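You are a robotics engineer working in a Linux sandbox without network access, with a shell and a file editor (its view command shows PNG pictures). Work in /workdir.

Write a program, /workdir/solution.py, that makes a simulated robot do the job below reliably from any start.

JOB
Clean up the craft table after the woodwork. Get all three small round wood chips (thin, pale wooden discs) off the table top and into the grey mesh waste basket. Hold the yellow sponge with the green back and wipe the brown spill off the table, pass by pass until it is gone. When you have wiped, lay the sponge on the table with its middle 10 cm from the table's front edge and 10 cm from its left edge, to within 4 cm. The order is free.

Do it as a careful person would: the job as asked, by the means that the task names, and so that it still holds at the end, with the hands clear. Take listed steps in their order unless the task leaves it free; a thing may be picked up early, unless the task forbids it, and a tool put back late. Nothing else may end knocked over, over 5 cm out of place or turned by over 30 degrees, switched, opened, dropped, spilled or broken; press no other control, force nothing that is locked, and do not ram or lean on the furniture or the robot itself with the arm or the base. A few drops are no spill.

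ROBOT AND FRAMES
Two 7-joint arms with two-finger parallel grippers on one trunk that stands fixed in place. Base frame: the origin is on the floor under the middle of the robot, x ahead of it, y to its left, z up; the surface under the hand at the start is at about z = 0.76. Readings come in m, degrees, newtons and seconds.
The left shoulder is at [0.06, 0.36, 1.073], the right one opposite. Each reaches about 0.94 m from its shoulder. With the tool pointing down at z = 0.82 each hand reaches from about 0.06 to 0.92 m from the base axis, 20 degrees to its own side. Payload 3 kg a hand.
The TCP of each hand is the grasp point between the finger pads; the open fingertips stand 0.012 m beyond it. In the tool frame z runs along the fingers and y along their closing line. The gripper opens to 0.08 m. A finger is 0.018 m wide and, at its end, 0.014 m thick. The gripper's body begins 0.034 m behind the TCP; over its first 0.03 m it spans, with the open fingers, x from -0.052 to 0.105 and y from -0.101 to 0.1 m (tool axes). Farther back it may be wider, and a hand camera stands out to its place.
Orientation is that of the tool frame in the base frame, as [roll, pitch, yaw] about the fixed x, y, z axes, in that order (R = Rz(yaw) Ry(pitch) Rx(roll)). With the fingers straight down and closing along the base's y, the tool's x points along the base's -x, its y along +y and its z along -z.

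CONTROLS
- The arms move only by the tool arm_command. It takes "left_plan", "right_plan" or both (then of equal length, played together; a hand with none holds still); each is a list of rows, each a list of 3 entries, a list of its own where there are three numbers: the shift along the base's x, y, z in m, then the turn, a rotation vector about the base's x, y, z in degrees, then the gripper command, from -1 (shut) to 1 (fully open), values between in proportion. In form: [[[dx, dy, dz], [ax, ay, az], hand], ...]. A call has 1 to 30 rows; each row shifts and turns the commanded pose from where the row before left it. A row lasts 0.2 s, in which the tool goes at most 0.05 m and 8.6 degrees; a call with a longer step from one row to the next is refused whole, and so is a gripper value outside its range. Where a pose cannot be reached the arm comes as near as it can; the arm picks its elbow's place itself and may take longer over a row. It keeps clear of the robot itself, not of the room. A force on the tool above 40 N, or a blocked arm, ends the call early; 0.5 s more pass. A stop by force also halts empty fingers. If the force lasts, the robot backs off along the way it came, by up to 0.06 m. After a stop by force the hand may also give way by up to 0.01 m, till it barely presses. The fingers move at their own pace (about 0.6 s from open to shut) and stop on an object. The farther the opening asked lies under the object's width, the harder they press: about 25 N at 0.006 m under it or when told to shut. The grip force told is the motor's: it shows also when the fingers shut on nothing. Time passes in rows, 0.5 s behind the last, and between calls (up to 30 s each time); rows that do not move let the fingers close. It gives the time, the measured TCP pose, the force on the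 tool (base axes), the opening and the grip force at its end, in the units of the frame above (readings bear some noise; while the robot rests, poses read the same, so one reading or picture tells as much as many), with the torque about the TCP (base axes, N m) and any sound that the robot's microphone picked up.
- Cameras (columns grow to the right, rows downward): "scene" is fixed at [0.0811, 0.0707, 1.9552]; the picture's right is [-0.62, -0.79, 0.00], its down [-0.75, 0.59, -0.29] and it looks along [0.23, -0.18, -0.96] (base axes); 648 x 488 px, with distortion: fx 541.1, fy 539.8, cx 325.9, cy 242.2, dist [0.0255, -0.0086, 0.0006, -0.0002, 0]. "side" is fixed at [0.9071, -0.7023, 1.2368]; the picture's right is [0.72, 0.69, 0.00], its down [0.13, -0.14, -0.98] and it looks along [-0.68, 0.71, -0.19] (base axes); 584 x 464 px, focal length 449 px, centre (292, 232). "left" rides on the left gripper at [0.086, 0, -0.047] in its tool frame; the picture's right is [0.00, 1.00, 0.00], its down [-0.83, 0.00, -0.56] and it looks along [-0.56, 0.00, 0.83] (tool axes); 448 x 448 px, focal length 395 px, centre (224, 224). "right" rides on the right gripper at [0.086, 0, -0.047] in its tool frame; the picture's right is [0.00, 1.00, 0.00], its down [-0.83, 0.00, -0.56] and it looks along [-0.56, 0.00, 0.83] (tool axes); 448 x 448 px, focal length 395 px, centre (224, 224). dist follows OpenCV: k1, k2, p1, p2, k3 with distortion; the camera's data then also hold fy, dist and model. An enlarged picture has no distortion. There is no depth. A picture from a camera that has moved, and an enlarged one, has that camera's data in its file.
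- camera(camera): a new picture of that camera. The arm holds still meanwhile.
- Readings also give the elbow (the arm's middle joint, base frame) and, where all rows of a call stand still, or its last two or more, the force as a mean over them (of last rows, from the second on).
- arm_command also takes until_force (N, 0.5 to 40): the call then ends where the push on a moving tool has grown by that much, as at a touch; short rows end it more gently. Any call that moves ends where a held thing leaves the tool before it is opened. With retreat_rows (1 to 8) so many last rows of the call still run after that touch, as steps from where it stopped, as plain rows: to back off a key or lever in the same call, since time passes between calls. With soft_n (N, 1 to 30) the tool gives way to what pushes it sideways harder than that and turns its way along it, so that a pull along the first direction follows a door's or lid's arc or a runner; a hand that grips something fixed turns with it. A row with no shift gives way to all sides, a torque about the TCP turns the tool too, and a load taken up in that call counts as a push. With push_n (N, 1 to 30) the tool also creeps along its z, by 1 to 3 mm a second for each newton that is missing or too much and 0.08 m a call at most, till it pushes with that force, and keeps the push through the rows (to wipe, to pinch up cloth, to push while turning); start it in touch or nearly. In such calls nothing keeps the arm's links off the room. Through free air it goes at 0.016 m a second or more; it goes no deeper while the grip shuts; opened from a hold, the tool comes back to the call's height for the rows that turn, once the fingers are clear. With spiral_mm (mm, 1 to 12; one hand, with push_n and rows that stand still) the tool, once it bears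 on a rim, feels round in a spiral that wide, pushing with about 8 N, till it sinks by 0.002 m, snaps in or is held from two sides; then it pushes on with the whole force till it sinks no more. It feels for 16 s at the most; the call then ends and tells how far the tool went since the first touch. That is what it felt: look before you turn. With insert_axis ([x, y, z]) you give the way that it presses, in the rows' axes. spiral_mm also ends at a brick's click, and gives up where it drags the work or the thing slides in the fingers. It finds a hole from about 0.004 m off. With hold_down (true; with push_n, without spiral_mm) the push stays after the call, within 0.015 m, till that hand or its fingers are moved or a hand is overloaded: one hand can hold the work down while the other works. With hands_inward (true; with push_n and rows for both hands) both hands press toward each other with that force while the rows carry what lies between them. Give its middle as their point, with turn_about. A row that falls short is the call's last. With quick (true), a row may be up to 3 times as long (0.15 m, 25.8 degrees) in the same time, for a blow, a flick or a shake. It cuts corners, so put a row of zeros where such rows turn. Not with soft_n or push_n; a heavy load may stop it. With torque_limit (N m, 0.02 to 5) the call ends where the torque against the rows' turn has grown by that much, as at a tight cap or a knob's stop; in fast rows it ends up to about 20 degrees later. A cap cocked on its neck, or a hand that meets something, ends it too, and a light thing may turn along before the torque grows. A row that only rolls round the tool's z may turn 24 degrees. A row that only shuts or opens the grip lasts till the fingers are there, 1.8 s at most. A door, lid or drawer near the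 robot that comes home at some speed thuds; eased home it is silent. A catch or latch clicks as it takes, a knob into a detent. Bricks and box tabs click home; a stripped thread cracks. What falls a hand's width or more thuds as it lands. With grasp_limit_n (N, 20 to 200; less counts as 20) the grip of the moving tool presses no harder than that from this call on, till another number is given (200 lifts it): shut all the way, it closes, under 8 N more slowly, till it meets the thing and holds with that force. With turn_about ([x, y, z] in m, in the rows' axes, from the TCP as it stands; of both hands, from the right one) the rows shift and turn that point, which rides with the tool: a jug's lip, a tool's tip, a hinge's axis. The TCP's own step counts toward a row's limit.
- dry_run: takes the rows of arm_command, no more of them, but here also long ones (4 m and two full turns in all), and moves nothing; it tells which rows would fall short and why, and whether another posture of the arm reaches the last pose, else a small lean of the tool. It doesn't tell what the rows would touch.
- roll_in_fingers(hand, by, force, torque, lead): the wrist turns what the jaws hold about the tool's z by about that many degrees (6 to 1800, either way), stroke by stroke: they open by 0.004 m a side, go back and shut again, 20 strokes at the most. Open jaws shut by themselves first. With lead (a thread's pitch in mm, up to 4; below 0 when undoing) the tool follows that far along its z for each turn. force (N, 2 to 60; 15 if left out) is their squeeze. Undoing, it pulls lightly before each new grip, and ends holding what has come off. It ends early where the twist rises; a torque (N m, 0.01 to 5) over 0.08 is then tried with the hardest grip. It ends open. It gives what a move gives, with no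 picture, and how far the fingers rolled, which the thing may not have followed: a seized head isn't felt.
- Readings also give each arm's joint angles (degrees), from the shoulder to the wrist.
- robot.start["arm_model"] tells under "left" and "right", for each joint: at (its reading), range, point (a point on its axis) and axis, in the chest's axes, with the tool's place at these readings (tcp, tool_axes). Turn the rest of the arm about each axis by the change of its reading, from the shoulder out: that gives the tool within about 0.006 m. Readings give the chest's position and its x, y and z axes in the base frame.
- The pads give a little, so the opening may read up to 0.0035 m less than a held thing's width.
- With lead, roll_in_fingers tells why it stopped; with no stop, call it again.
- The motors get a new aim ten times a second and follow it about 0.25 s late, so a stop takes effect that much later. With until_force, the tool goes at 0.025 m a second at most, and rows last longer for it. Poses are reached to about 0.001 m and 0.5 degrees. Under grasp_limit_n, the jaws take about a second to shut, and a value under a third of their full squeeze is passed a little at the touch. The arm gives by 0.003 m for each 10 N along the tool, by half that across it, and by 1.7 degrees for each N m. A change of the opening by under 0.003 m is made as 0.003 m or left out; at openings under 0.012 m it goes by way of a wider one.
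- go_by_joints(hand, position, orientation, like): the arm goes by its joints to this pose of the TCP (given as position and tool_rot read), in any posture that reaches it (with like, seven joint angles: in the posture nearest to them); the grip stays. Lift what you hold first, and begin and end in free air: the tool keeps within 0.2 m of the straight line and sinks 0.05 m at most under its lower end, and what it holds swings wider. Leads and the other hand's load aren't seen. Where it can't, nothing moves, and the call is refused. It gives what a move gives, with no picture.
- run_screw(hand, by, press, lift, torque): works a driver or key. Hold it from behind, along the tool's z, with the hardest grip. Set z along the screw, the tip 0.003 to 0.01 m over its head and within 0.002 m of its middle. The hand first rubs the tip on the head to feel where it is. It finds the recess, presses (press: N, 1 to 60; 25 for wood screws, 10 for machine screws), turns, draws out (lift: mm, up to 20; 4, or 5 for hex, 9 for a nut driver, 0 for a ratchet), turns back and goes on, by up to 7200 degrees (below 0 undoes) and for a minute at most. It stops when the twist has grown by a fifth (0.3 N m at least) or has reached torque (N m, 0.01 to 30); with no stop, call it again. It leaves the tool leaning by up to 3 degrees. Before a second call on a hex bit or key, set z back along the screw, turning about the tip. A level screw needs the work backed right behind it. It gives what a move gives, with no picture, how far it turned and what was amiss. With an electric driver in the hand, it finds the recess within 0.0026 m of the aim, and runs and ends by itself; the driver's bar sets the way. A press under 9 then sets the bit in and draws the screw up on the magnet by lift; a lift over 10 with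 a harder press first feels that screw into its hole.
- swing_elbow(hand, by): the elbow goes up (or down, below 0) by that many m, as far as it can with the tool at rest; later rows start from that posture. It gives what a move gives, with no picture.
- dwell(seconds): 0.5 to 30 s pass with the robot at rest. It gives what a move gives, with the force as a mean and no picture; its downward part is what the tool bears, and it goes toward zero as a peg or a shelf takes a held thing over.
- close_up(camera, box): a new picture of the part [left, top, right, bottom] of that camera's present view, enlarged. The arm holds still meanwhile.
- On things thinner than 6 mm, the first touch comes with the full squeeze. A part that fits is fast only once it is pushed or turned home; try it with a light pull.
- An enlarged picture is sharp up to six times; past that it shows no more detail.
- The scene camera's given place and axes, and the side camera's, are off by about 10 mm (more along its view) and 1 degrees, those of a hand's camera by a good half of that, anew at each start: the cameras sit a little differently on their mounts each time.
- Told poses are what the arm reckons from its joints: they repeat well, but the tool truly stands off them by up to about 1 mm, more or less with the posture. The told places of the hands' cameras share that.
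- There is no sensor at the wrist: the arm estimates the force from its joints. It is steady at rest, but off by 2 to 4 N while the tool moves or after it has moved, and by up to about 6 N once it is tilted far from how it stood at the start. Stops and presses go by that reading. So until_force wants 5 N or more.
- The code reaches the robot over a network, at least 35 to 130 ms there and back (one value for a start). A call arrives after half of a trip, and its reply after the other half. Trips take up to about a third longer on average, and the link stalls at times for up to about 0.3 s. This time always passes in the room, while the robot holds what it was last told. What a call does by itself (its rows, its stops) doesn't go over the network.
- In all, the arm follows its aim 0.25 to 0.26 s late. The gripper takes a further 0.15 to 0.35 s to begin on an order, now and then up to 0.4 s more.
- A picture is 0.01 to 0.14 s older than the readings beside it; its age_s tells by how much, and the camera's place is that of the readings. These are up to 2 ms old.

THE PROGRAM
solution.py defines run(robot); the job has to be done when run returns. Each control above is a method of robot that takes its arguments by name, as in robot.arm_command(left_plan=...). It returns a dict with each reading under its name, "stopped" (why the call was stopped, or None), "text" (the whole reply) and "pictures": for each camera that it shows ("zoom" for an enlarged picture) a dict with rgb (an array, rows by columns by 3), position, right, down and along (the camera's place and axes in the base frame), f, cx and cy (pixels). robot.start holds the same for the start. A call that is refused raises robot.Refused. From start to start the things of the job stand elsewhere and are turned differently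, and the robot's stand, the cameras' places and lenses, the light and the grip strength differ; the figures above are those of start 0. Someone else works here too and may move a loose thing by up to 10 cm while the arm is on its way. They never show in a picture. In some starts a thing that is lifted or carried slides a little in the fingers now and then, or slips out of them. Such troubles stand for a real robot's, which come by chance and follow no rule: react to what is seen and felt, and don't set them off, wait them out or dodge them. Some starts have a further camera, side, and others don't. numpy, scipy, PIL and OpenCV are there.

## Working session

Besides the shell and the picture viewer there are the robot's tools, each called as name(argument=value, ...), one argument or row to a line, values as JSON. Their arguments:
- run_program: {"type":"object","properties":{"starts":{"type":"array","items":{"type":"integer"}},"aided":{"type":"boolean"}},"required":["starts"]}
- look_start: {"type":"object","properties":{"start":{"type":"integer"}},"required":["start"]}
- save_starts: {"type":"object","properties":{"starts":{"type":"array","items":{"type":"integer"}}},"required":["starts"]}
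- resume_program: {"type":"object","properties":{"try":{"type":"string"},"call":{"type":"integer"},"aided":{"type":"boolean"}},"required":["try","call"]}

Start 0 reads:
t: 0.0
left_position: [0.4519, 0.2784, 1.3195]
left_tool_rot: [-180.0, 0.0, -180.0]
left_wrist_force: [0.0, 0.0, 0.0]
left_moment: [0.0, 0.0, 0.0]
left_grip_width: 0.08
left_gripper_force: 0.3
left_joint angles: [6.6, -24.8, 3.7, 107.2, 1.6, 97.5, 10.1]
left_elbow: [0.002, 0.3611, 1.3939]
right_position: [0.4634, -0.1435, 1.3574]
right_tool_rot: [-180.0, 0.0, -180.0]
right_wrist_force: [0.0, 0.0, 0.0]
right_moment: [0.0, 0.0, 0.0]
right_grip_width: 0.08
right_gripper_force: 0.1
right_joint angles: [16.8, -12.5, 9.4, 89.5, 2.1, 102.8, 26.4]
right_elbow: [0.0671, -0.3442, 1.3991]
chest position: [0.0, 0.0, 1.073]
chest axes: [[1.0, 0.0, 0.0], [0.0, 1.0, 0.0], [0.0, 0.0, 1.0]]
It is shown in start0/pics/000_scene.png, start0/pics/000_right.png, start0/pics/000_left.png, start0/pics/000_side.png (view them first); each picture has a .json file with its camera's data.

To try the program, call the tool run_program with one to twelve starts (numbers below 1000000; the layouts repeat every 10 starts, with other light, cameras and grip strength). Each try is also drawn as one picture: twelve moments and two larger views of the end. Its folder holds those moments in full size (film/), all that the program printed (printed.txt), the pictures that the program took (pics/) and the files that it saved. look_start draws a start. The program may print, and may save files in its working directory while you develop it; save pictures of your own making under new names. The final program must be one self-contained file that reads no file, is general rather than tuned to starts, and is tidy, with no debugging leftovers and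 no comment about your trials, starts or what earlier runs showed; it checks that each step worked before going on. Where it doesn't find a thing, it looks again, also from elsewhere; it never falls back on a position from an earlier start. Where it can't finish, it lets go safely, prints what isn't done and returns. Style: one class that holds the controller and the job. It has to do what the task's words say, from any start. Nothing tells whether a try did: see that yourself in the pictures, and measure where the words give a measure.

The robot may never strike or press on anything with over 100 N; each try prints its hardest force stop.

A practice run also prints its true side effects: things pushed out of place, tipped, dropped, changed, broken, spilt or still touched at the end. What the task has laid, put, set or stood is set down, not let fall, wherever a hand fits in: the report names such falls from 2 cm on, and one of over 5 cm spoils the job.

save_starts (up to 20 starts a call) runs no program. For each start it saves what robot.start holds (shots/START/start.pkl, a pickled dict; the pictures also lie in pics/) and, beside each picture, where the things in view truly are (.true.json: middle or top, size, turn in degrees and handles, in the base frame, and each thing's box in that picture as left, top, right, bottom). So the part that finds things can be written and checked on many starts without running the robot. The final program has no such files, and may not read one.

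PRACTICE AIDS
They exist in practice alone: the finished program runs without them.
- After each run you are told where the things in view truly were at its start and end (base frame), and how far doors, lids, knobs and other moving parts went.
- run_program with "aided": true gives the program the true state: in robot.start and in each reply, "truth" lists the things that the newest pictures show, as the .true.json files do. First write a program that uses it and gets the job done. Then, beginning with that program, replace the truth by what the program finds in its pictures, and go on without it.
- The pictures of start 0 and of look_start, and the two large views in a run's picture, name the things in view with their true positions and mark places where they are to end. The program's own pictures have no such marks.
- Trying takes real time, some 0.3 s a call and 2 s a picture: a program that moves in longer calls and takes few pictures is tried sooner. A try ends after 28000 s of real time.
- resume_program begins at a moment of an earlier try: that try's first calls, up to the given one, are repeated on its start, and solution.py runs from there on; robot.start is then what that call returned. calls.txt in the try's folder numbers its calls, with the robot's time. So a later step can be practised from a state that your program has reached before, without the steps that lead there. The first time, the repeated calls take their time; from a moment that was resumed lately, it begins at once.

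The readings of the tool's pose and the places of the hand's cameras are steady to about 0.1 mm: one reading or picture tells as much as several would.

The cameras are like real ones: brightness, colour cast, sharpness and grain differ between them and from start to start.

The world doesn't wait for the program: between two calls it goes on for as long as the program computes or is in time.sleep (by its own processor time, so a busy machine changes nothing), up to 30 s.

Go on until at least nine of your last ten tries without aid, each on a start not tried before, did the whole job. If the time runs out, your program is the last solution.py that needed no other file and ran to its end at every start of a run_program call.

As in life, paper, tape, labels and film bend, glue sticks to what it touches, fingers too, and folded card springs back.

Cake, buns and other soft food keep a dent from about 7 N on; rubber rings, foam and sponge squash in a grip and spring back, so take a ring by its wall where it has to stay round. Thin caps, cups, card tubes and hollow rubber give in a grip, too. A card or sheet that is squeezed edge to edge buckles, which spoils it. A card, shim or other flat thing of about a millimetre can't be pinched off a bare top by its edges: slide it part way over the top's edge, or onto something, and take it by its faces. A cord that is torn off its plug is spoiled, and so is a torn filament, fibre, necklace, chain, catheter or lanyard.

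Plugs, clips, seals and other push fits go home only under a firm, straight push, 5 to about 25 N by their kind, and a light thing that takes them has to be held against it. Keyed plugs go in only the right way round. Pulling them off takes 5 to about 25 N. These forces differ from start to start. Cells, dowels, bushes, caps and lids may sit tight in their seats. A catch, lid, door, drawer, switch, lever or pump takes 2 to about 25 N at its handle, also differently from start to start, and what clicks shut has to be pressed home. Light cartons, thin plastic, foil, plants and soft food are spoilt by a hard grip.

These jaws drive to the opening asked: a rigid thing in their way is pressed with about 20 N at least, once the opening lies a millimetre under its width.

```bash
cd /workdir; ls -laR . | head -50; for f in start0/pics/*.json; do echo $f; cat $f; echo; done; nproc; python3 -c "import cv2, numpy, scipy; print(cv2.__version__, numpy.__version__, scipy.__version__)"
```

```text
.:
total 16
drwxr-xr-x  4 agent agent 4096 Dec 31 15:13 .
drwxr-xr-x 22 root  root  4096 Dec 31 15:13 ..
drwxr-xr-x  2 agent agent 4096 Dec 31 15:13 pics
drwxr-xr-x  3 agent agent 4096 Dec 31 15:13 start0

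./pics:
total 8
drwxr-xr-x 2 agent agent 4096 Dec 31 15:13 .
drwxr-xr-x 4 agent agent 4096 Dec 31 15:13 ..

./start0:
total 12
drwxr-xr-x 3 agent agent 4096 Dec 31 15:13 .
drwxr-xr-x 4 agent agent 4096 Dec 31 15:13 ..
drwxr-xr-x 2 agent agent 4096 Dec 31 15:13 pics

./start0/pics:
total 1368
drwxr-xr-x 2 agent agent   4096 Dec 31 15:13 .
drwxr-xr-x 3 agent agent   4096 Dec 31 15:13 ..
-rw-r--r-- 1 agent agent    194 Jan  1  1970 000_left.json
-rw-r--r-- 1 agent agent 227121 Jan  1  1970 000_left.png
-rw-r--r-- 1 agent agent    198 Jan  1  1970 000_right.json
-rw-r--r-- 1 agent agent 297381 Jan  1  1970 000_right.png
-rw-r--r-- 1 agent agent    278 Jan  1  1970 000_scene.json
-rw-r--r-- 1 agent agent 447924 Jan  1  1970 000_scene.png
-rw-r--r-- 1 agent agent    198 Jan  1  1970 000_side.json
-rw-r--r-- 1 agent agent 395238 Jan  1  1970 000_side.png
start0/pics/000_left.json
{"position": [0.3666, 0.279, 1.3672], "right": [-0.0001, 1.0, -0.0002], "down": [0.8271, 0.0002, 0.562], "along": [0.562, -0.0001, -0.8271], "f": 394.7, "cx": 224.0, "cy": 224.0, "age_s": 0.034}
start0/pics/000_right.json
{"position": [0.3771, -0.1438, 1.4046], "right": [-0.0007, 1.0, -0.0006], "down": [0.8265, 0.0009, 0.5629], "along": [0.5629, -0.0002, -0.8265], "f": 394.7, "cx": 224.0, "cy": 224.0, "age_s": 0.029}
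start0/pics/000_scene.json
{"position": [0.0811, 0.0707, 1.9552], "right": [-0.6181, -0.7861, 0.0], "down": [-0.7519, 0.5913, -0.2914], "along": [0.2291, -0.1802, -0.9566], "f": 541.1, "cx": 325.9, "cy": 242.2, "fy": 539.8, "dist": [0.0255, -0.0086, 0.0006, -0.0002, 0], "model": "radial", "age_s": 0.089}
start0/pics/000_side.json
{"position": [0.9071, -0.7023, 1.2368], "right": [0.7224, 0.6915, 0.0], "down": [0.1338, -0.1398, -0.9811], "along": [-0.6784, 0.7087, -0.1935], "f": 448.6, "cx": 292.0, "cy": 232.0, "age_s": 0.075}
2
4.12.0 2.3.5 1.16.1
```

View /workdir/start0/pics/000_scene.png

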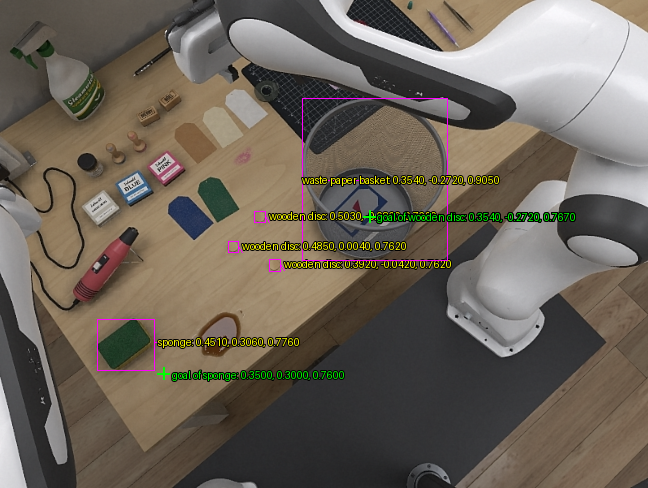

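View /workdir/start0/pics/000_right.png

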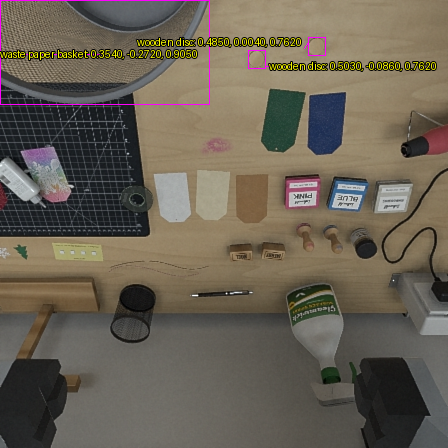

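View /workdir/start0/pics/000_left.png

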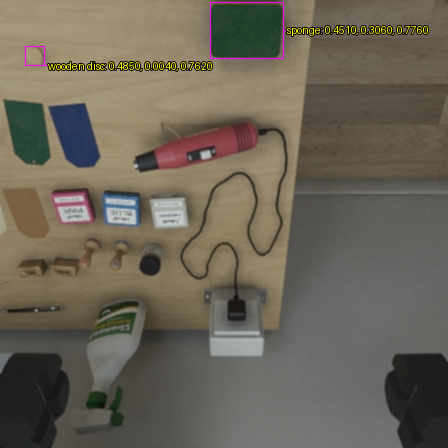

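View /workdir/start0/pics/000_side.png

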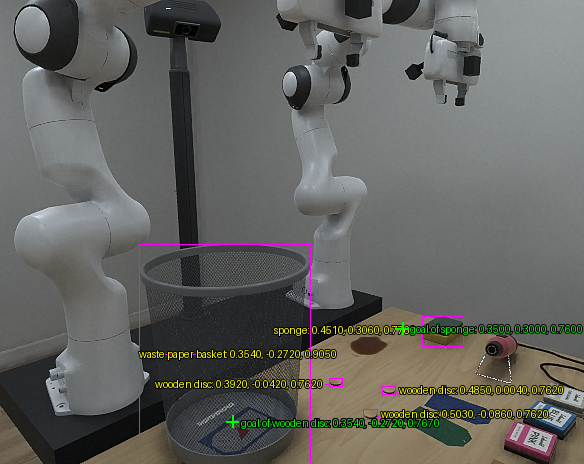

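save_starts(
  starts=[0,1,2,3,4,5,6,7,8,9,10,11,12,13,14,15,16,17,18,19],
)

```text
shots/0: start.pkl, pics/000_scene.true.json, pics/000_right.true.json, pics/000_left.true.json, pics/000_side.true.json
shots/1: start.pkl, pics/000_scene.true.json, pics/000_right.true.json, pics/000_left.true.json, pics/000_side.true.json
shots/2: start.pkl, pics/000_scene.true.json, pics/000_right.true.json, pics/000_left.true.json, pics/000_side.true.json
shots/3: start.pkl, pics/000_scene.true.json, pics/000_right.true.json, pics/000_left.true.json, pics/000_side.true.json
shots/4: start.pkl, pics/000_scene.true.json, pics/000_right.true.json, pics/000_left.true.json, pics/000_side.true.json
shots/5: start.pkl, pics/000_scene.true.json, pics/000_right.true.json, pics/000_left.true.json, pics/000_side.true.json
shots/6: start.pkl, pics/000_scene.true.json, pics/000_right.true.json, pics/000_left.true.json, pics/000_side.true.json
shots/7: start.pkl, pics/000_scene.true.json, pics/000_right.true.json, pics/000_left.true.json, pics/000_side.true.json
shots/8: start.pkl, pics/000_scene.true.json, pics/000_right.true.json, pics/000_left.true.json, pics/000_side.true.json
shots/9: start.pkl, pics/000_scene.true.json, pics/000_right.true.json, pics/000_left.true.json, pics/000_side.true.json
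shots/10: start.pkl, pics/000_scene.true.json, pics/000_right.true.json, pics/000_left.true.json, pics/000_side.true.json
shots/11: start.pkl, pics/000_scene.true.json, pics/000_right.true.json, pics/000_left.true.json, pics/000_side.true.json
shots/12: start.pkl, pics/000_scene.true.json, pics/000_right.true.json, pics/000_left.true.json, pics/000_side.true.json
shots/13: start.pkl, pics/000_scene.true.json, pics/000_right.true.json, pics/000_left.true.json, pics/000_side.true.json
shots/14: start.pkl, pics/000_scene.true.json, pics/000_right.true.json, pics/000_left.true.json, pics/000_side.true.json
shots/15: start.pkl, pics/000_scene.true.json, pics/000_right.true.json, pics/000_left.true.json, pics/000_side.true.json
shots/16: start.pkl, pics/000_scene.true.json, pics/000_right.true.json, pics/000_left.true.json, pics/000_side.true.json
shots/17: start.pkl, pics/000_scene.true.json, pics/000_right.true.json, pics/000_left.true.json, pics/000_side.true.json
shots/18: start.pkl, pics/000_scene.true.json, pics/000_right.true.json, pics/000_left.true.json, pics/000_side.true.json
shots/19: start.pkl, pics/000_scene.true.json, pics/000_right.true.json, pics/000_left.true.json, pics/000_side.true.json
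```

```bash
cd /workdir; ls -R shots/0; cat shots/0/pics/000_scene.true.json; python3 -c "
import pickle
s=pickle.load(open('shots/0/start.pkl','rb'))
for k,v in s.items():
    if k=='pictures':
        for c,p in v.items(): print(c,{a:(b if a!='rgb' else b.shape) for a,b in p.items()})
    else: print(k,v)
"
```

```text
shots/0:
pics
start.pkl

shots/0/pics:
000_left.json
000_left.png
000_left.true.json
000_right.json
000_right.png
000_right.true.json
000_scene.json
000_scene.png
000_scene.true.json
000_side.json
000_side.png
000_side.true.json
{"time_s": 0.0, "things": [{"name": "wooden disc", "centre": [0.392, -0.042, 0.762], "size": [0.025, 0.025, 0.004], "yaw": 157.0, "tilt": 0, "foot_top_z": [0.76, 0.764], "box": [269, 259, 280, 271]}, {"name": "waste paper basket", "centre": [0.354, -0.272, 0.905], "size": [0.26, 0.26, 0.29], "yaw": 179.0, "tilt": 0, "foot_top_z": [0.76, 1.05], "box": [302, 98, 447, 260]}, {"name": "wooden disc", "centre": [0.503, -0.086, 0.762], "size": [0.025, 0.025, 0.004], "yaw": -33.0, "tilt": 0, "foot_top_z": [0.76, 0.764], "box": [254, 211, 265, 222]}, {"name": "wooden disc", "centre": [0.485, 0.004, 0.762], "size": [0.025, 0.025, 0.004], "yaw": -165.0, "tilt": 0, "foot_top_z": [0.76, 0.764], "box": [228, 241, 238, 252]}, {"name": "sponge", "centre": [0.451, 0.306, 0.776], "corners": [[0.481, 0.261, 0.763], [0.481, 0.351, 0.789], [0.421, 0.351, 0.763], [0.421, 0.261, 0.763]], "top_z": 0.792, "box": [97, 319, 154, 370]}, {"name": "table front strip", "top": [0.385, -0.5, 0.76], "size": [1.6, 0.24], "yaw": -90.0}]}stopped None
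text t: 0.0
left_position: [0.4519, 0.2784, 1.3195]
left_tool_rot: [-180.0, 0.0, -180.0]
left_wrist_force: [0.0, 0.0, 0.0]
left_moment: [0.0, 0.0, 0.0]
left_grip_width: 0.08
left_gripper_force: 0.3
left_joint angles: [6.6, -24.8, 3.7, 107.2, 1.6, 97.5, 10.1]
left_elbow: [0.002, 0.3611, 1.3939]
right_position: [0.4634, -0.1435, 1.3574]
right_tool_rot: [-180.0, 0.0, -180.0]
right_wrist_force: [0.0, 0.0, 0.0]
right_moment: [0.0, 0.0, 0.0]
right_grip_width: 0.08
right_gripper_force: 0.1
right_joint angles: [16.8, -12.5, 9.4, 89.5, 2.1, 102.8, 26.4]
right_elbow: [0.0671, -0.3442, 1.3991]
chest position: [0.0, 0.0, 1.073]
chest axes: [[1.0, 0.0, 0.0], [0.0, 1.0, 0.0], [0.0, 0.0, 1.0]]
t 0.0
left_position [0.4519, 0.2784, 1.3195]
left_tool_rot [-180.0, 0.0, -180.0]
left_wrist_force [0.0, 0.0, 0.0]
left_moment [0.0, 0.0, 0.0]
left_grip_width 0.08
left_gripper_force 0.3
left_joint angles [6.6, -24.8, 3.7, 107.2, 1.6, 97.5, 10.1]
left_elbow [0.002, 0.3611, 1.3939]
right_position [0.4634, -0.1435, 1.3574]
right_tool_rot [-180.0, 0.0, -180.0]
right_wrist_force [0.0, 0.0, 0.0]
right_moment [0.0, 0.0, 0.0]
right_grip_width 0.08
right_gripper_force 0.1
right_joint angles [16.8, -12.5, 9.4, 89.5, 2.1, 102.8, 26.4]
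right_elbow [0.0671, -0.3442, 1.3991]
chest position [0.0, 0.0, 1.073]
chest axes [[1.0, 0.0, 0.0], [0.0, 1.0, 0.0], [0.0, 0.0, 1.0]]
scene {'position': array([0.0811, 0.0707, 1.9552]), 'right': array([-0.6181, -0.7861,  0.    ]), 'down': array([-0.7519,  0.5913, -0.2914]), 'along': array([ 0.2291, -0.1802, -0.9566]), 'f': 541.1, 'cx': 325.9, 'cy': 242.2, 'fy': 539.8, 'dist': array([ 0.0255, -0.0086,  0.0006, -0.0002,  0.    ]), 'model': 'radial', 'age_s': 0.089, 'rgb': (488, 648, 3)}
right {'position': array([ 0.3771, -0.1438,  1.4046]), 'right': array([-7.e-04,  1.e+00, -6.e-04]), 'down': array([0.8265, 0.0009, 0.5629]), 'along': array([ 5.629e-01, -2.000e-04, -8.265e-01]), 'f': 394.7, 'cx': 224.0, 'cy': 224.0, 'age_s': 0.029, 'rgb': (448, 448, 3)}
left {'position': array([0.3666, 0.279 , 1.3672]), 'right': array([-1.e-04,  1.e+00, -2.e-04]), 'down': array([8.271e-01, 2.000e-04, 5.620e-01]), 'along': array([ 5.620e-01, -1.000e-04, -8.271e-01]), 'f': 394.7, 'cx': 224.0, 'cy': 224.0, 'age_s': 0.034, 'rgb': (448, 448, 3)}
side {'position': array([ 0.9071, -0.7023,  1.2368]), 'right': array([0.7224, 0.6915, 0.    ]), 'down': array([ 0.1338, -0.1398, -0.9811]), 'along': array([-0.6784,  0.7087, -0.1935]), 'f': 448.6, 'cx': 292.0, 'cy': 232.0, 'age_s': 0.075, 'rgb': (464, 584, 3)}
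arm_model {'left': {'at': [6.55, -24.84, 3.74, 107.25, 1.57, 97.55, 10.14], 'range': [[-164.0, 164.0], [-99.0, 99.0], [-164.0, 164.0], [6.0, 174.0], [-164.0, 164.0], [-33.0, 179.0], [-209.0, 119.0]], 'point': [[0.06, 0.36, 0.0], [0.06, 0.36, 0.0], [-0.0719, 0.3751, 0.2868], [0.0017, 0.3613, 0.3214], [0.3654, 0.2938, 0.4535], [0.3654, 0.2938, 0.4535], [0.452, 0.2783, 0.3465]], 'axis': [[0.0, 0.0, -1.0], [0.1141, 0.9935, 0.0], [0.4173, -0.0479, -0.9075], [0.1727, 0.9846, 0.0274], [-0.9758, 0.1748, -0.1312], [0.1763, 0.9843, 0.0002], [0.0001, -0.0002, 1.0]], 'slides': [False, False, False, False, False, False, False], 'tcp': [0.452, 0.2783, 0.2465], 'tool_axes': [[-1.0, 0.0002, 0.0001], [0.0002, 1.0, 0.0002], [-0.0001, 0.0002, -1.0]]}, 'right': {'at': [16.78, -12.47, 9.4, 89.52, 2.08, 102.76, 26.4], 'range': [[-164.0, 164.0], [-99.0, 99.0], [-164.0, 164.0], [6.0, 174.0], [-164.0, 164.0], [-33.0, 179.0], [-209.0, 119.0]], 'point': [[0.06, -0.36, 0.0], [0.06, -0.36, 0.0], [-0.0053, -0.3797, 0.3085], [0.0669, -0.3439, 0.3261], [0.3846, -0.1827, 0.4915], [0.3846, -0.1827, 0.4915], [0.4634, -0.1435, 0.3845]], 'axis': [[0.0, 0.0, 1.0], [-0.2887, 0.9574, 0.0], [-0.2067, -0.0623, 0.9764], [-0.4375, 0.8985, -0.0353], [0.8734, 0.4339, 0.2212], [-0.4449, 0.8956, 0.0001], [0.0004, 0.0003, -1.0]], 'slides': [False, False, False, False, False, False, False], 'tcp': [0.4635, -0.1435, 0.2845], 'tool_axes': [[-1.0, -0.0003, -0.0004], [-0.0003, 1.0, 0.0003], [0.0004, 0.0003, -1.0]]}}
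```

```bash
cd /workdir; cat > sheet.py <<'E'
import pickle, numpy as np, cv2, json
for name,rng in (('a',range(0,6)),('b',range(6,12)),('c',range(12,18))):
    ims=[]
    for i in rng:
        s=pickle.load(open(f'shots/{i}/start.pkl','rb'))
        im=s['pictures']['scene']['rgb'][:,:,::-1].copy()
        im=cv2.resize(im,(648,488))
        cv2.putText(im,str(i),(10,30),0,1,(0,255,255),2)
        ims.append(im)
    cv2.imwrite(f'sheet_{name}.png',np.vstack([np.hstack(ims[:3]),np.hstack(ims[3:])]))
for i in range(20):
    s=pickle.load(open(f'shots/{i}/start.pkl','rb'))
    print(i,list(s['pictures']),s['pictures']['scene']['rgb'].shape,s['pictures']['scene']['position'],s['pictures']['scene']['f'],s['pictures']['scene'].get('model'),s['left_position'],s['right_position'],s['chest position'], s['pictures']['left']['f'], s['pictures']['left']['rgb'].shape)
    t=json.load(open(f'shots/{i}/pics/000_scene.true.json'))
    for th in t['things']:
        print('    ',th['name'],th.get('centre',th.get('top')),th.get('size'),th.get('yaw'),th.get('corners',''))
E
python3 sheet.py
```

```text
0 ['scene', 'right', 'left', 'side'] (488, 648, 3) [0.0811 0.0707 1.9552] 541.1 radial [0.4519, 0.2784, 1.3195] [0.4634, -0.1435, 1.3574] [0.0, 0.0, 1.073] 394.7 (448, 448, 3)
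     wooden disc [0.392, -0.042, 0.762] [0.025, 0.025, 0.004] 157.0 
     waste paper basket [0.354, -0.272, 0.905] [0.26, 0.26, 0.29] 179.0 
     wooden disc [0.503, -0.086, 0.762] [0.025, 0.025, 0.004] -33.0 
     wooden disc [0.485, 0.004, 0.762] [0.025, 0.025, 0.004] -165.0 
     sponge [0.451, 0.306, 0.776] None None [[0.481, 0.261, 0.763], [0.481, 0.351, 0.789], [0.421, 0.351, 0.763], [0.421, 0.261, 0.763]]
     table front strip [0.385, -0.5, 0.76] [1.6, 0.24] -90.0 
1 ['scene', 'right', 'left', 'side'] (488, 648, 3) [ 0.2135 -0.0782  1.9958] 573.9 radial [0.4896, 0.3169, 1.2985] [0.4684, -0.1259, 1.3659] [-0.0001, 0.0001, 1.0731] 394.7 (448, 448, 3)
     wooden disc [0.503, -0.012, 0.762] [0.025, 0.025, 0.004] 108.0 
     waste paper basket [0.425, -0.276, 0.905] [0.26, 0.26, 0.29] 11.0 
     wooden disc [0.542, 0.124, 0.762] [0.025, 0.025, 0.004] 66.0 
     wooden disc [0.329, -0.004, 0.762] [0.025, 0.025, 0.004] -103.0 
     sponge [0.428, 0.337, 0.776] None None [[0.467, 0.3, 0.763], [0.447, 0.387, 0.763], [0.389, 0.374, 0.763], [0.409, 0.287, 0.777]]
     table front strip [0.435, -0.45, 0.76] [1.6, 0.24] -90.0 
2 ['scene', 'right', 'left', 'side'] (488, 648, 3) [0.1925 0.2385 2.04  ] 544.5 radial [0.5547, 0.4007, 1.3543] [0.4739, -0.1038, 1.3456] [-0.0001, -0.0001, 1.073] 394.7 (448, 448, 3)
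     wooden disc [0.436, -0.074, 0.762] [0.025, 0.025, 0.004] -5.0 
     waste paper basket [0.369, -0.284, 0.905] [0.26, 0.26, 0.29] 7.0 
     wooden disc [0.457, 0.002, 0.762] [0.025, 0.025, 0.004] 158.0 
     wooden disc [0.262, 0.128, 0.762] [0.025, 0.025, 0.004] 73.0 
     sponge [0.468, 0.29, 0.776] None None [[0.515, 0.317, 0.763], [0.425, 0.322, 0.763], [0.422, 0.263, 0.763], [0.511, 0.257, 0.789]]
     table front strip [0.385, -0.5, 0.76] [1.6, 0.24] -90.0 
3 ['scene', 'right', 'left', 'side'] (488, 648, 3) [ 0.124  -0.0314  1.9886] 651.5 radial [0.5717, 0.3883, 1.3055] [0.4706, -0.1196, 1.308] [0.0001, 0.0, 1.0731] 394.7 (448, 448, 3)
     wooden disc [0.475, -0.03, 0.762] [0.025, 0.025, 0.004] -115.0 
     waste paper basket [0.4, -0.25, 0.905] [0.26, 0.26, 0.29] -90.0 
     wooden disc [0.269, 0.186, 0.762] [0.025, 0.025, 0.004] -129.0 
     wooden disc [0.382, -0.034, 0.762] [0.025, 0.025, 0.004] -36.0 
     sponge [0.383, 0.235, 0.776] None None [[0.429, 0.208, 0.763], [0.426, 0.267, 0.763], [0.337, 0.262, 0.777], [0.34, 0.203, 0.763]]
     table front strip [0.385, -0.5, 0.76] [1.6, 0.24] -90.0 
4 ['scene', 'right', 'left', 'side'] (488, 648, 3) [0.0523 0.0463 1.9402] 598.3 radial [0.5197, 0.2981, 1.2708] [0.4658, -0.1367, 1.3466] [-0.0, 0.0001, 1.0729] 394.7 (448, 448, 3)
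     wooden disc [0.402, -0.118, 0.762] [0.025, 0.025, 0.004] 89.0 
     waste paper basket [0.366, -0.305, 0.905] [0.26, 0.26, 0.29] -164.0 
     wooden disc [0.344, -0.016, 0.762] [0.025, 0.025, 0.004] 13.0 
     wooden disc [0.491, -0.036, 0.762] [0.025, 0.025, 0.004] 162.0 
     sponge [0.461, 0.256, 0.776] None None [[0.511, 0.237, 0.763], [0.498, 0.295, 0.763], [0.411, 0.275, 0.777], [0.424, 0.217, 0.763]]
5 ['scene', 'right', 'left', 'side'] (488, 648, 3) [ 0.5624 -0.2759  2.0065] 570.0 radial [0.461, 0.1511, 1.3625] [0.5956, -0.3583, 1.3216] [0.0, -0.0001, 1.073] 394.7 (448, 448, 3)
     wooden disc [0.267, -0.176, 0.762] [0.025, 0.025, 0.004] -125.0 
     waste paper basket [0.323, -0.466, 0.905] [0.26, 0.26, 0.29] -109.0 
     wooden disc [0.297, -0.046, 0.762] [0.025, 0.025, 0.004] -122.0 
     wooden disc [0.307, -0.137, 0.762] [0.025, 0.025, 0.004] -169.0 
     sponge [0.443, 0.26, 0.776] None None [[0.489, 0.232, 0.763], [0.487, 0.292, 0.777], [0.397, 0.288, 0.789], [0.399, 0.228, 0.763]]
     table front strip [0.335, -0.55, 0.76] [1.6, 0.24] -90.0 
     patterned paper pad [0.942, -0.29, 1.234] [0.152, 0.152, 0.009] -88.0 
6 ['scene', 'right', 'left', 'side'] (488, 648, 3) [0.8707 0.0408 1.9935] 529.1 radial [0.4936, 0.2742, 1.278] [0.4749, -0.0998, 1.3604] [0.0, -0.0002, 1.0731] 394.7 (448, 448, 3)
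     wooden disc [0.692, 0.049, 0.762] [0.025, 0.025, 0.004] -89.0 
     waste paper basket [0.717, -0.275, 0.905] [0.26, 0.26, 0.29] 106.0 
     wooden disc [0.629, 0.007, 0.762] [0.025, 0.025, 0.004] -13.0 
     wooden disc [0.665, -0.063, 0.762] [0.025, 0.025, 0.004] 85.0 
     sponge [0.797, 0.35, 0.776] None None [[0.833, 0.31, 0.777], [0.82, 0.399, 0.789], [0.761, 0.39, 0.763], [0.774, 0.301, 0.763]]
     table front strip [0.735, -0.45, 0.76] [1.6, 0.24] -90.0 
7 ['scene', 'right', 'left', 'side'] (488, 648, 3) [0.006  0.1024 1.9388] 651.5 radial [0.5715, 0.3564, 1.2752] [0.4809, -0.063, 1.3303] [0.0002, 0.0, 1.073] 394.7 (448, 448, 3)
     wooden disc [0.369, -0.021, 0.762] [0.025, 0.025, 0.004] -51.0 
     waste paper basket [0.324, -0.226, 0.905] [0.26, 0.26, 0.29] 97.0 
     wooden disc [0.323, 0.02, 0.762] [0.025, 0.025, 0.004] 101.0 
     wooden disc [0.366, 0.141, 0.762] [0.025, 0.025, 0.004] -122.0 
     sponge [0.441, 0.06, 0.776] None None [[0.479, 0.022, 0.777], [0.462, 0.11, 0.763], [0.403, 0.098, 0.777], [0.42, 0.01, 0.789]]
     table front strip [0.335, -0.45, 0.76] [1.6, 0.24] -90.0 
     heat tool switch [0.557, 0.3, 0.833] None None 
8 ['scene', 'right', 'left', 'side'] (488, 648, 3) [ 0.6482 -0.2777  1.9163] 506.3 radial [0.5002, 0.1458, 1.2657] [0.4477, -0.1871, 1.3594] [0.0, 0.0001, 1.0729] 394.7 (448, 448, 3)
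     wooden disc [0.401, -0.017, 0.762] [0.025, 0.025, 0.004] -25.0 
     waste paper basket [0.493, -0.333, 0.905] [0.26, 0.26, 0.29] -7.0 
     wooden disc [0.609, -0.154, 0.762] [0.025, 0.025, 0.004] -72.0 
     wooden disc [0.529, -0.115, 0.762] [0.025, 0.025, 0.004] -130.0 
     sponge [0.584, 0.074, 0.776] None None [[0.633, 0.052, 0.777], [0.586, 0.128, 0.789], [0.535, 0.096, 0.777], [0.582, 0.02, 0.763]]
     table front strip [0.485, -0.5, 0.76] [1.6, 0.24] -90.0 
9 ['scene', 'right', 'left', 'side'] (488, 648, 3) [ 0.142  -0.086   2.0484] 564.7 radial [0.4552, 0.2436, 1.3459] [0.4644, -0.1396, 1.3224] [-0.0, 0.0001, 1.0731] 394.7 (448, 448, 3)
     wooden disc [0.394, 0.115, 0.762] [0.025, 0.025, 0.004] 105.0 
     waste paper basket [0.312, -0.443, 0.905] [0.26, 0.26, 0.29] -171.0 
     wooden disc [0.223, -0.011, 0.762] [0.025, 0.025, 0.004] -22.0 
     wooden disc [0.398, -0.089, 0.762] [0.025, 0.025, 0.004] -103.0 
     sponge [0.375, 0.299, 0.776] None None [[0.428, 0.292, 0.763], [0.402, 0.346, 0.777], [0.322, 0.306, 0.789], [0.348, 0.252, 0.763]]
10 ['scene', 'right', 'left', 'side'] (488, 648, 3) [0.0163 0.1601 1.921 ] 523.7 radial [0.4972, 0.2531, 1.3304] [0.4513, -0.179, 1.3292] [-0.0001, -0.0002, 1.0731] 394.7 (448, 448, 3)
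     wooden disc [0.392, -0.042, 0.762] [0.025, 0.025, 0.004] 157.0 
     waste paper basket [0.354, -0.272, 0.905] [0.26, 0.26, 0.29] 179.0 
     wooden disc [0.503, -0.086, 0.762] [0.025, 0.025, 0.004] -33.0 
     wooden disc [0.485, 0.004, 0.762] [0.025, 0.025, 0.004] -165.0 
     sponge [0.451, 0.306, 0.776] None None [[0.481, 0.261, 0.763], [0.481, 0.351, 0.789], [0.421, 0.351, 0.763], [0.421, 0.261, 0.763]]
     table front strip [0.385, -0.5, 0.76] [1.6, 0.24] -90.0 
11 ['scene', 'right', 'left', 'side'] (488, 648, 3) [0.1152 0.0359 1.9827] 649.6 radial [0.5513, 0.3434, 1.3394] [0.4716, -0.1133, 1.2861] [0.0001, 0.0, 1.0731] 394.7 (448, 448, 3)
     wooden disc [0.503, -0.012, 0.762] [0.025, 0.025, 0.004] 108.0 
     waste paper basket [0.425, -0.276, 0.905] [0.26, 0.26, 0.29] 11.0 
     wooden disc [0.542, 0.124, 0.762] [0.025, 0.025, 0.004] 66.0 
     wooden disc [0.329, -0.004, 0.762] [0.025, 0.025, 0.004] -103.0 
     sponge [0.428, 0.337, 0.776] None None [[0.467, 0.3, 0.763], [0.447, 0.387, 0.763], [0.389, 0.374, 0.763], [0.409, 0.287, 0.777]]
12 ['scene', 'right', 'left', 'side'] (488, 648, 3) [0.0313 0.0658 1.9624] 553.5 radial [0.42, 0.2435, 1.3451] [0.4725, -0.1092, 1.3198] [0.0, -0.0002, 1.073] 394.7 (448, 448, 3)
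     wooden disc [0.436, -0.074, 0.762] [0.025, 0.025, 0.004] -5.0 
     waste paper basket [0.369, -0.284, 0.905] [0.26, 0.26, 0.29] 7.0 
     wooden disc [0.457, 0.002, 0.762] [0.025, 0.025, 0.004] 158.0 
     wooden disc [0.262, 0.128, 0.762] [0.025, 0.025, 0.004] 73.0 
     sponge [0.468, 0.29, 0.776] None None [[0.515, 0.317, 0.763], [0.425, 0.323, 0.763], [0.421, 0.263, 0.763], [0.511, 0.257, 0.789]]
13 ['scene', 'right', 'left', 'side'] (488, 648, 3) [ 0.0973 -0.0385  1.9024] 651.5 radial [0.4501, 0.2575, 1.3145] [0.4077, -0.0503, 1.3535] [-0.0001, -0.0, 1.073] 394.7 (448, 448, 3)
     wooden disc [0.475, -0.03, 0.762] [0.025, 0.025, 0.004] -115.0 
     waste paper basket [0.4, -0.25, 0.905] [0.26, 0.26, 0.29] -90.0 
     wooden disc [0.269, 0.186, 0.762] [0.025, 0.025, 0.004] -129.0 
     wooden disc [0.382, -0.034, 0.762] [0.025, 0.025, 0.004] -36.0 
     sponge [0.383, 0.235, 0.776] None None [[0.429, 0.208, 0.763], [0.426, 0.267, 0.763], [0.337, 0.262, 0.777], [0.34, 0.203, 0.763]]
14 ['scene', 'right', 'left', 'side'] (488, 648, 3) [ 0.7791 -0.1479  2.26  ] 651.5 radial [0.585, 0.2874, 1.2619] [0.4444, -0.1944, 1.3644] [0.0001, -0.0, 1.0731] 394.7 (448, 448, 3)
     wooden disc [0.402, -0.118, 0.762] [0.025, 0.025, 0.004] 89.0 
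     waste paper basket [0.366, -0.305, 0.905] [0.26, 0.26, 0.29] -164.0 
     wooden disc [0.344, -0.016, 0.762] [0.025, 0.025, 0.004] 13.0 
     wooden disc [0.491, -0.036, 0.762] [0.025, 0.025, 0.004] 162.0 
     sponge [0.461, 0.256, 0.776] None None [[0.511, 0.237, 0.763], [0.498, 0.295, 0.763], [0.411, 0.275, 0.777], [0.424, 0.217, 0.763]]
     table front strip [0.385, -0.55, 0.76] [1.6, 0.24] -90.0 
     heat tool switch [0.607, 0.2, 0.833] None None 
15 ['scene', 'right', 'left', 'side'] (488, 648, 3) [0.0208 0.0103 1.9975] 623.0 radial [0.4926, 0.1772, 1.3141] [0.5561, -0.3734, 1.3225] [0.0, 0.0, 1.0732] 394.7 (448, 448, 3)
     wooden disc [0.267, -0.176, 0.762] [0.025, 0.025, 0.004] -125.0 
     waste paper basket [0.323, -0.466, 0.905] [0.26, 0.26, 0.29] -109.0 
     wooden disc [0.297, -0.046, 0.762] [0.025, 0.025, 0.004] -122.0 
     wooden disc [0.307, -0.137, 0.762] [0.025, 0.025, 0.004] -169.0 
     sponge [0.443, 0.26, 0.776] None None [[0.489, 0.232, 0.763], [0.487, 0.292, 0.777], [0.397, 0.288, 0.789], [0.399, 0.228, 0.763]]
     table front strip [0.335, -0.55, 0.76] [1.6, 0.24] -90.0 
16 ['scene', 'right', 'left', 'side'] (488, 648, 3) [0.5077 0.086  2.006 ] 582.3 radial [0.4277, 0.2991, 1.3378] [0.5824, -0.1629, 1.279] [-0.0, 0.0, 1.0731] 394.7 (448, 448, 3)
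     wooden disc [0.692, 0.049, 0.762] [0.025, 0.025, 0.004] -89.0 
     waste paper basket [0.717, -0.275, 0.905] [0.26, 0.26, 0.29] 106.0 
     wooden disc [0.629, 0.007, 0.762] [0.025, 0.025, 0.004] -13.0 
     wooden disc [0.665, -0.063, 0.762] [0.025, 0.025, 0.004] 85.0 
     sponge [0.797, 0.35, 0.776] None None [[0.833, 0.31, 0.777], [0.82, 0.398, 0.789], [0.761, 0.39, 0.763], [0.774, 0.301, 0.763]]
17 ['scene', 'right', 'left', 'side'] (488, 648, 3) [0.1995 0.0935 2.0346] 487.2 radial [0.5489, 0.3936, 1.3541] [0.4676, -0.1309, 1.3438] [-0.0002, -0.0001, 1.0729] 394.7 (448, 448, 3)
     wooden disc [0.369, -0.021, 0.762] [0.025, 0.025, 0.004] -51.0 
     waste paper basket [0.324, -0.226, 0.905] [0.26, 0.26, 0.29] 98.0 
     wooden disc [0.323, 0.02, 0.762] [0.025, 0.025, 0.004] 102.0 
     wooden disc [0.366, 0.141, 0.762] [0.025, 0.025, 0.004] -122.0 
     sponge [0.441, 0.06, 0.776] None None [[0.479, 0.022, 0.777], [0.462, 0.11, 0.763], [0.403, 0.098, 0.777], [0.42, 0.01, 0.789]]
     table front strip [0.335, -0.45, 0.76] [1.6, 0.24] -90.0 
18 ['scene', 'right', 'left', 'side'] (488, 648, 3) [ 0.8456 -0.0107  2.2407] 651.5 radial [0.4638, 0.1411, 1.2642] [0.4454, -0.1926, 1.3602] [-0.0001, 0.0001, 1.0731] 394.7 (448, 448, 3)
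     wooden disc [0.401, -0.017, 0.762] [0.025, 0.025, 0.004] -25.0 
     waste paper basket [0.493, -0.333, 0.905] [0.26, 0.26, 0.29] -7.0 
     wooden disc [0.609, -0.154, 0.762] [0.025, 0.025, 0.004] -72.0 
     wooden disc [0.529, -0.115, 0.762] [0.025, 0.025, 0.004] -130.0 
     sponge [0.584, 0.074, 0.776] None None [[0.633, 0.052, 0.777], [0.586, 0.128, 0.789], [0.535, 0.096, 0.777], [0.582, 0.02, 0.763]]
     table front strip [0.485, -0.5, 0.76] [1.6, 0.24] -90.0 
19 ['scene', 'right', 'left', 'side'] (488, 648, 3) [0.0561 0.0954 2.    ] 471.0 radial [0.4325, 0.2208, 1.3577] [0.5275, -0.1587, 1.3508] [0.0, 0.0001, 1.0731] 394.7 (448, 448, 3)
     wooden disc [0.394, 0.115, 0.762] [0.025, 0.025, 0.004] 105.0 
     waste paper basket [0.312, -0.443, 0.905] [0.26, 0.26, 0.29] -171.0 
     wooden disc [0.223, -0.011, 0.762] [0.025, 0.025, 0.004] -22.0 
     wooden disc [0.398, -0.089, 0.762] [0.025, 0.025, 0.004] -103.0 
     sponge [0.375, 0.299, 0.776] None None [[0.429, 0.292, 0.763], [0.402, 0.346, 0.777], [0.322, 0.306, 0.789], [0.348, 0.252, 0.763]]
     table front strip [0.335, -0.5, 0.76] [1.6, 0.24] -90.0 
     patterned paper pad [0.942, -0.24, 1.234] [0.152, 0.152, 0.009] -88.0 
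     box lid [0.946, -0.03, 1.312] [0.099, 0.099, 0.052] -99.0 
     gift box [0.946, -0.03, 1.271] [0.091, 0.091, 0.082] -99.0 
```

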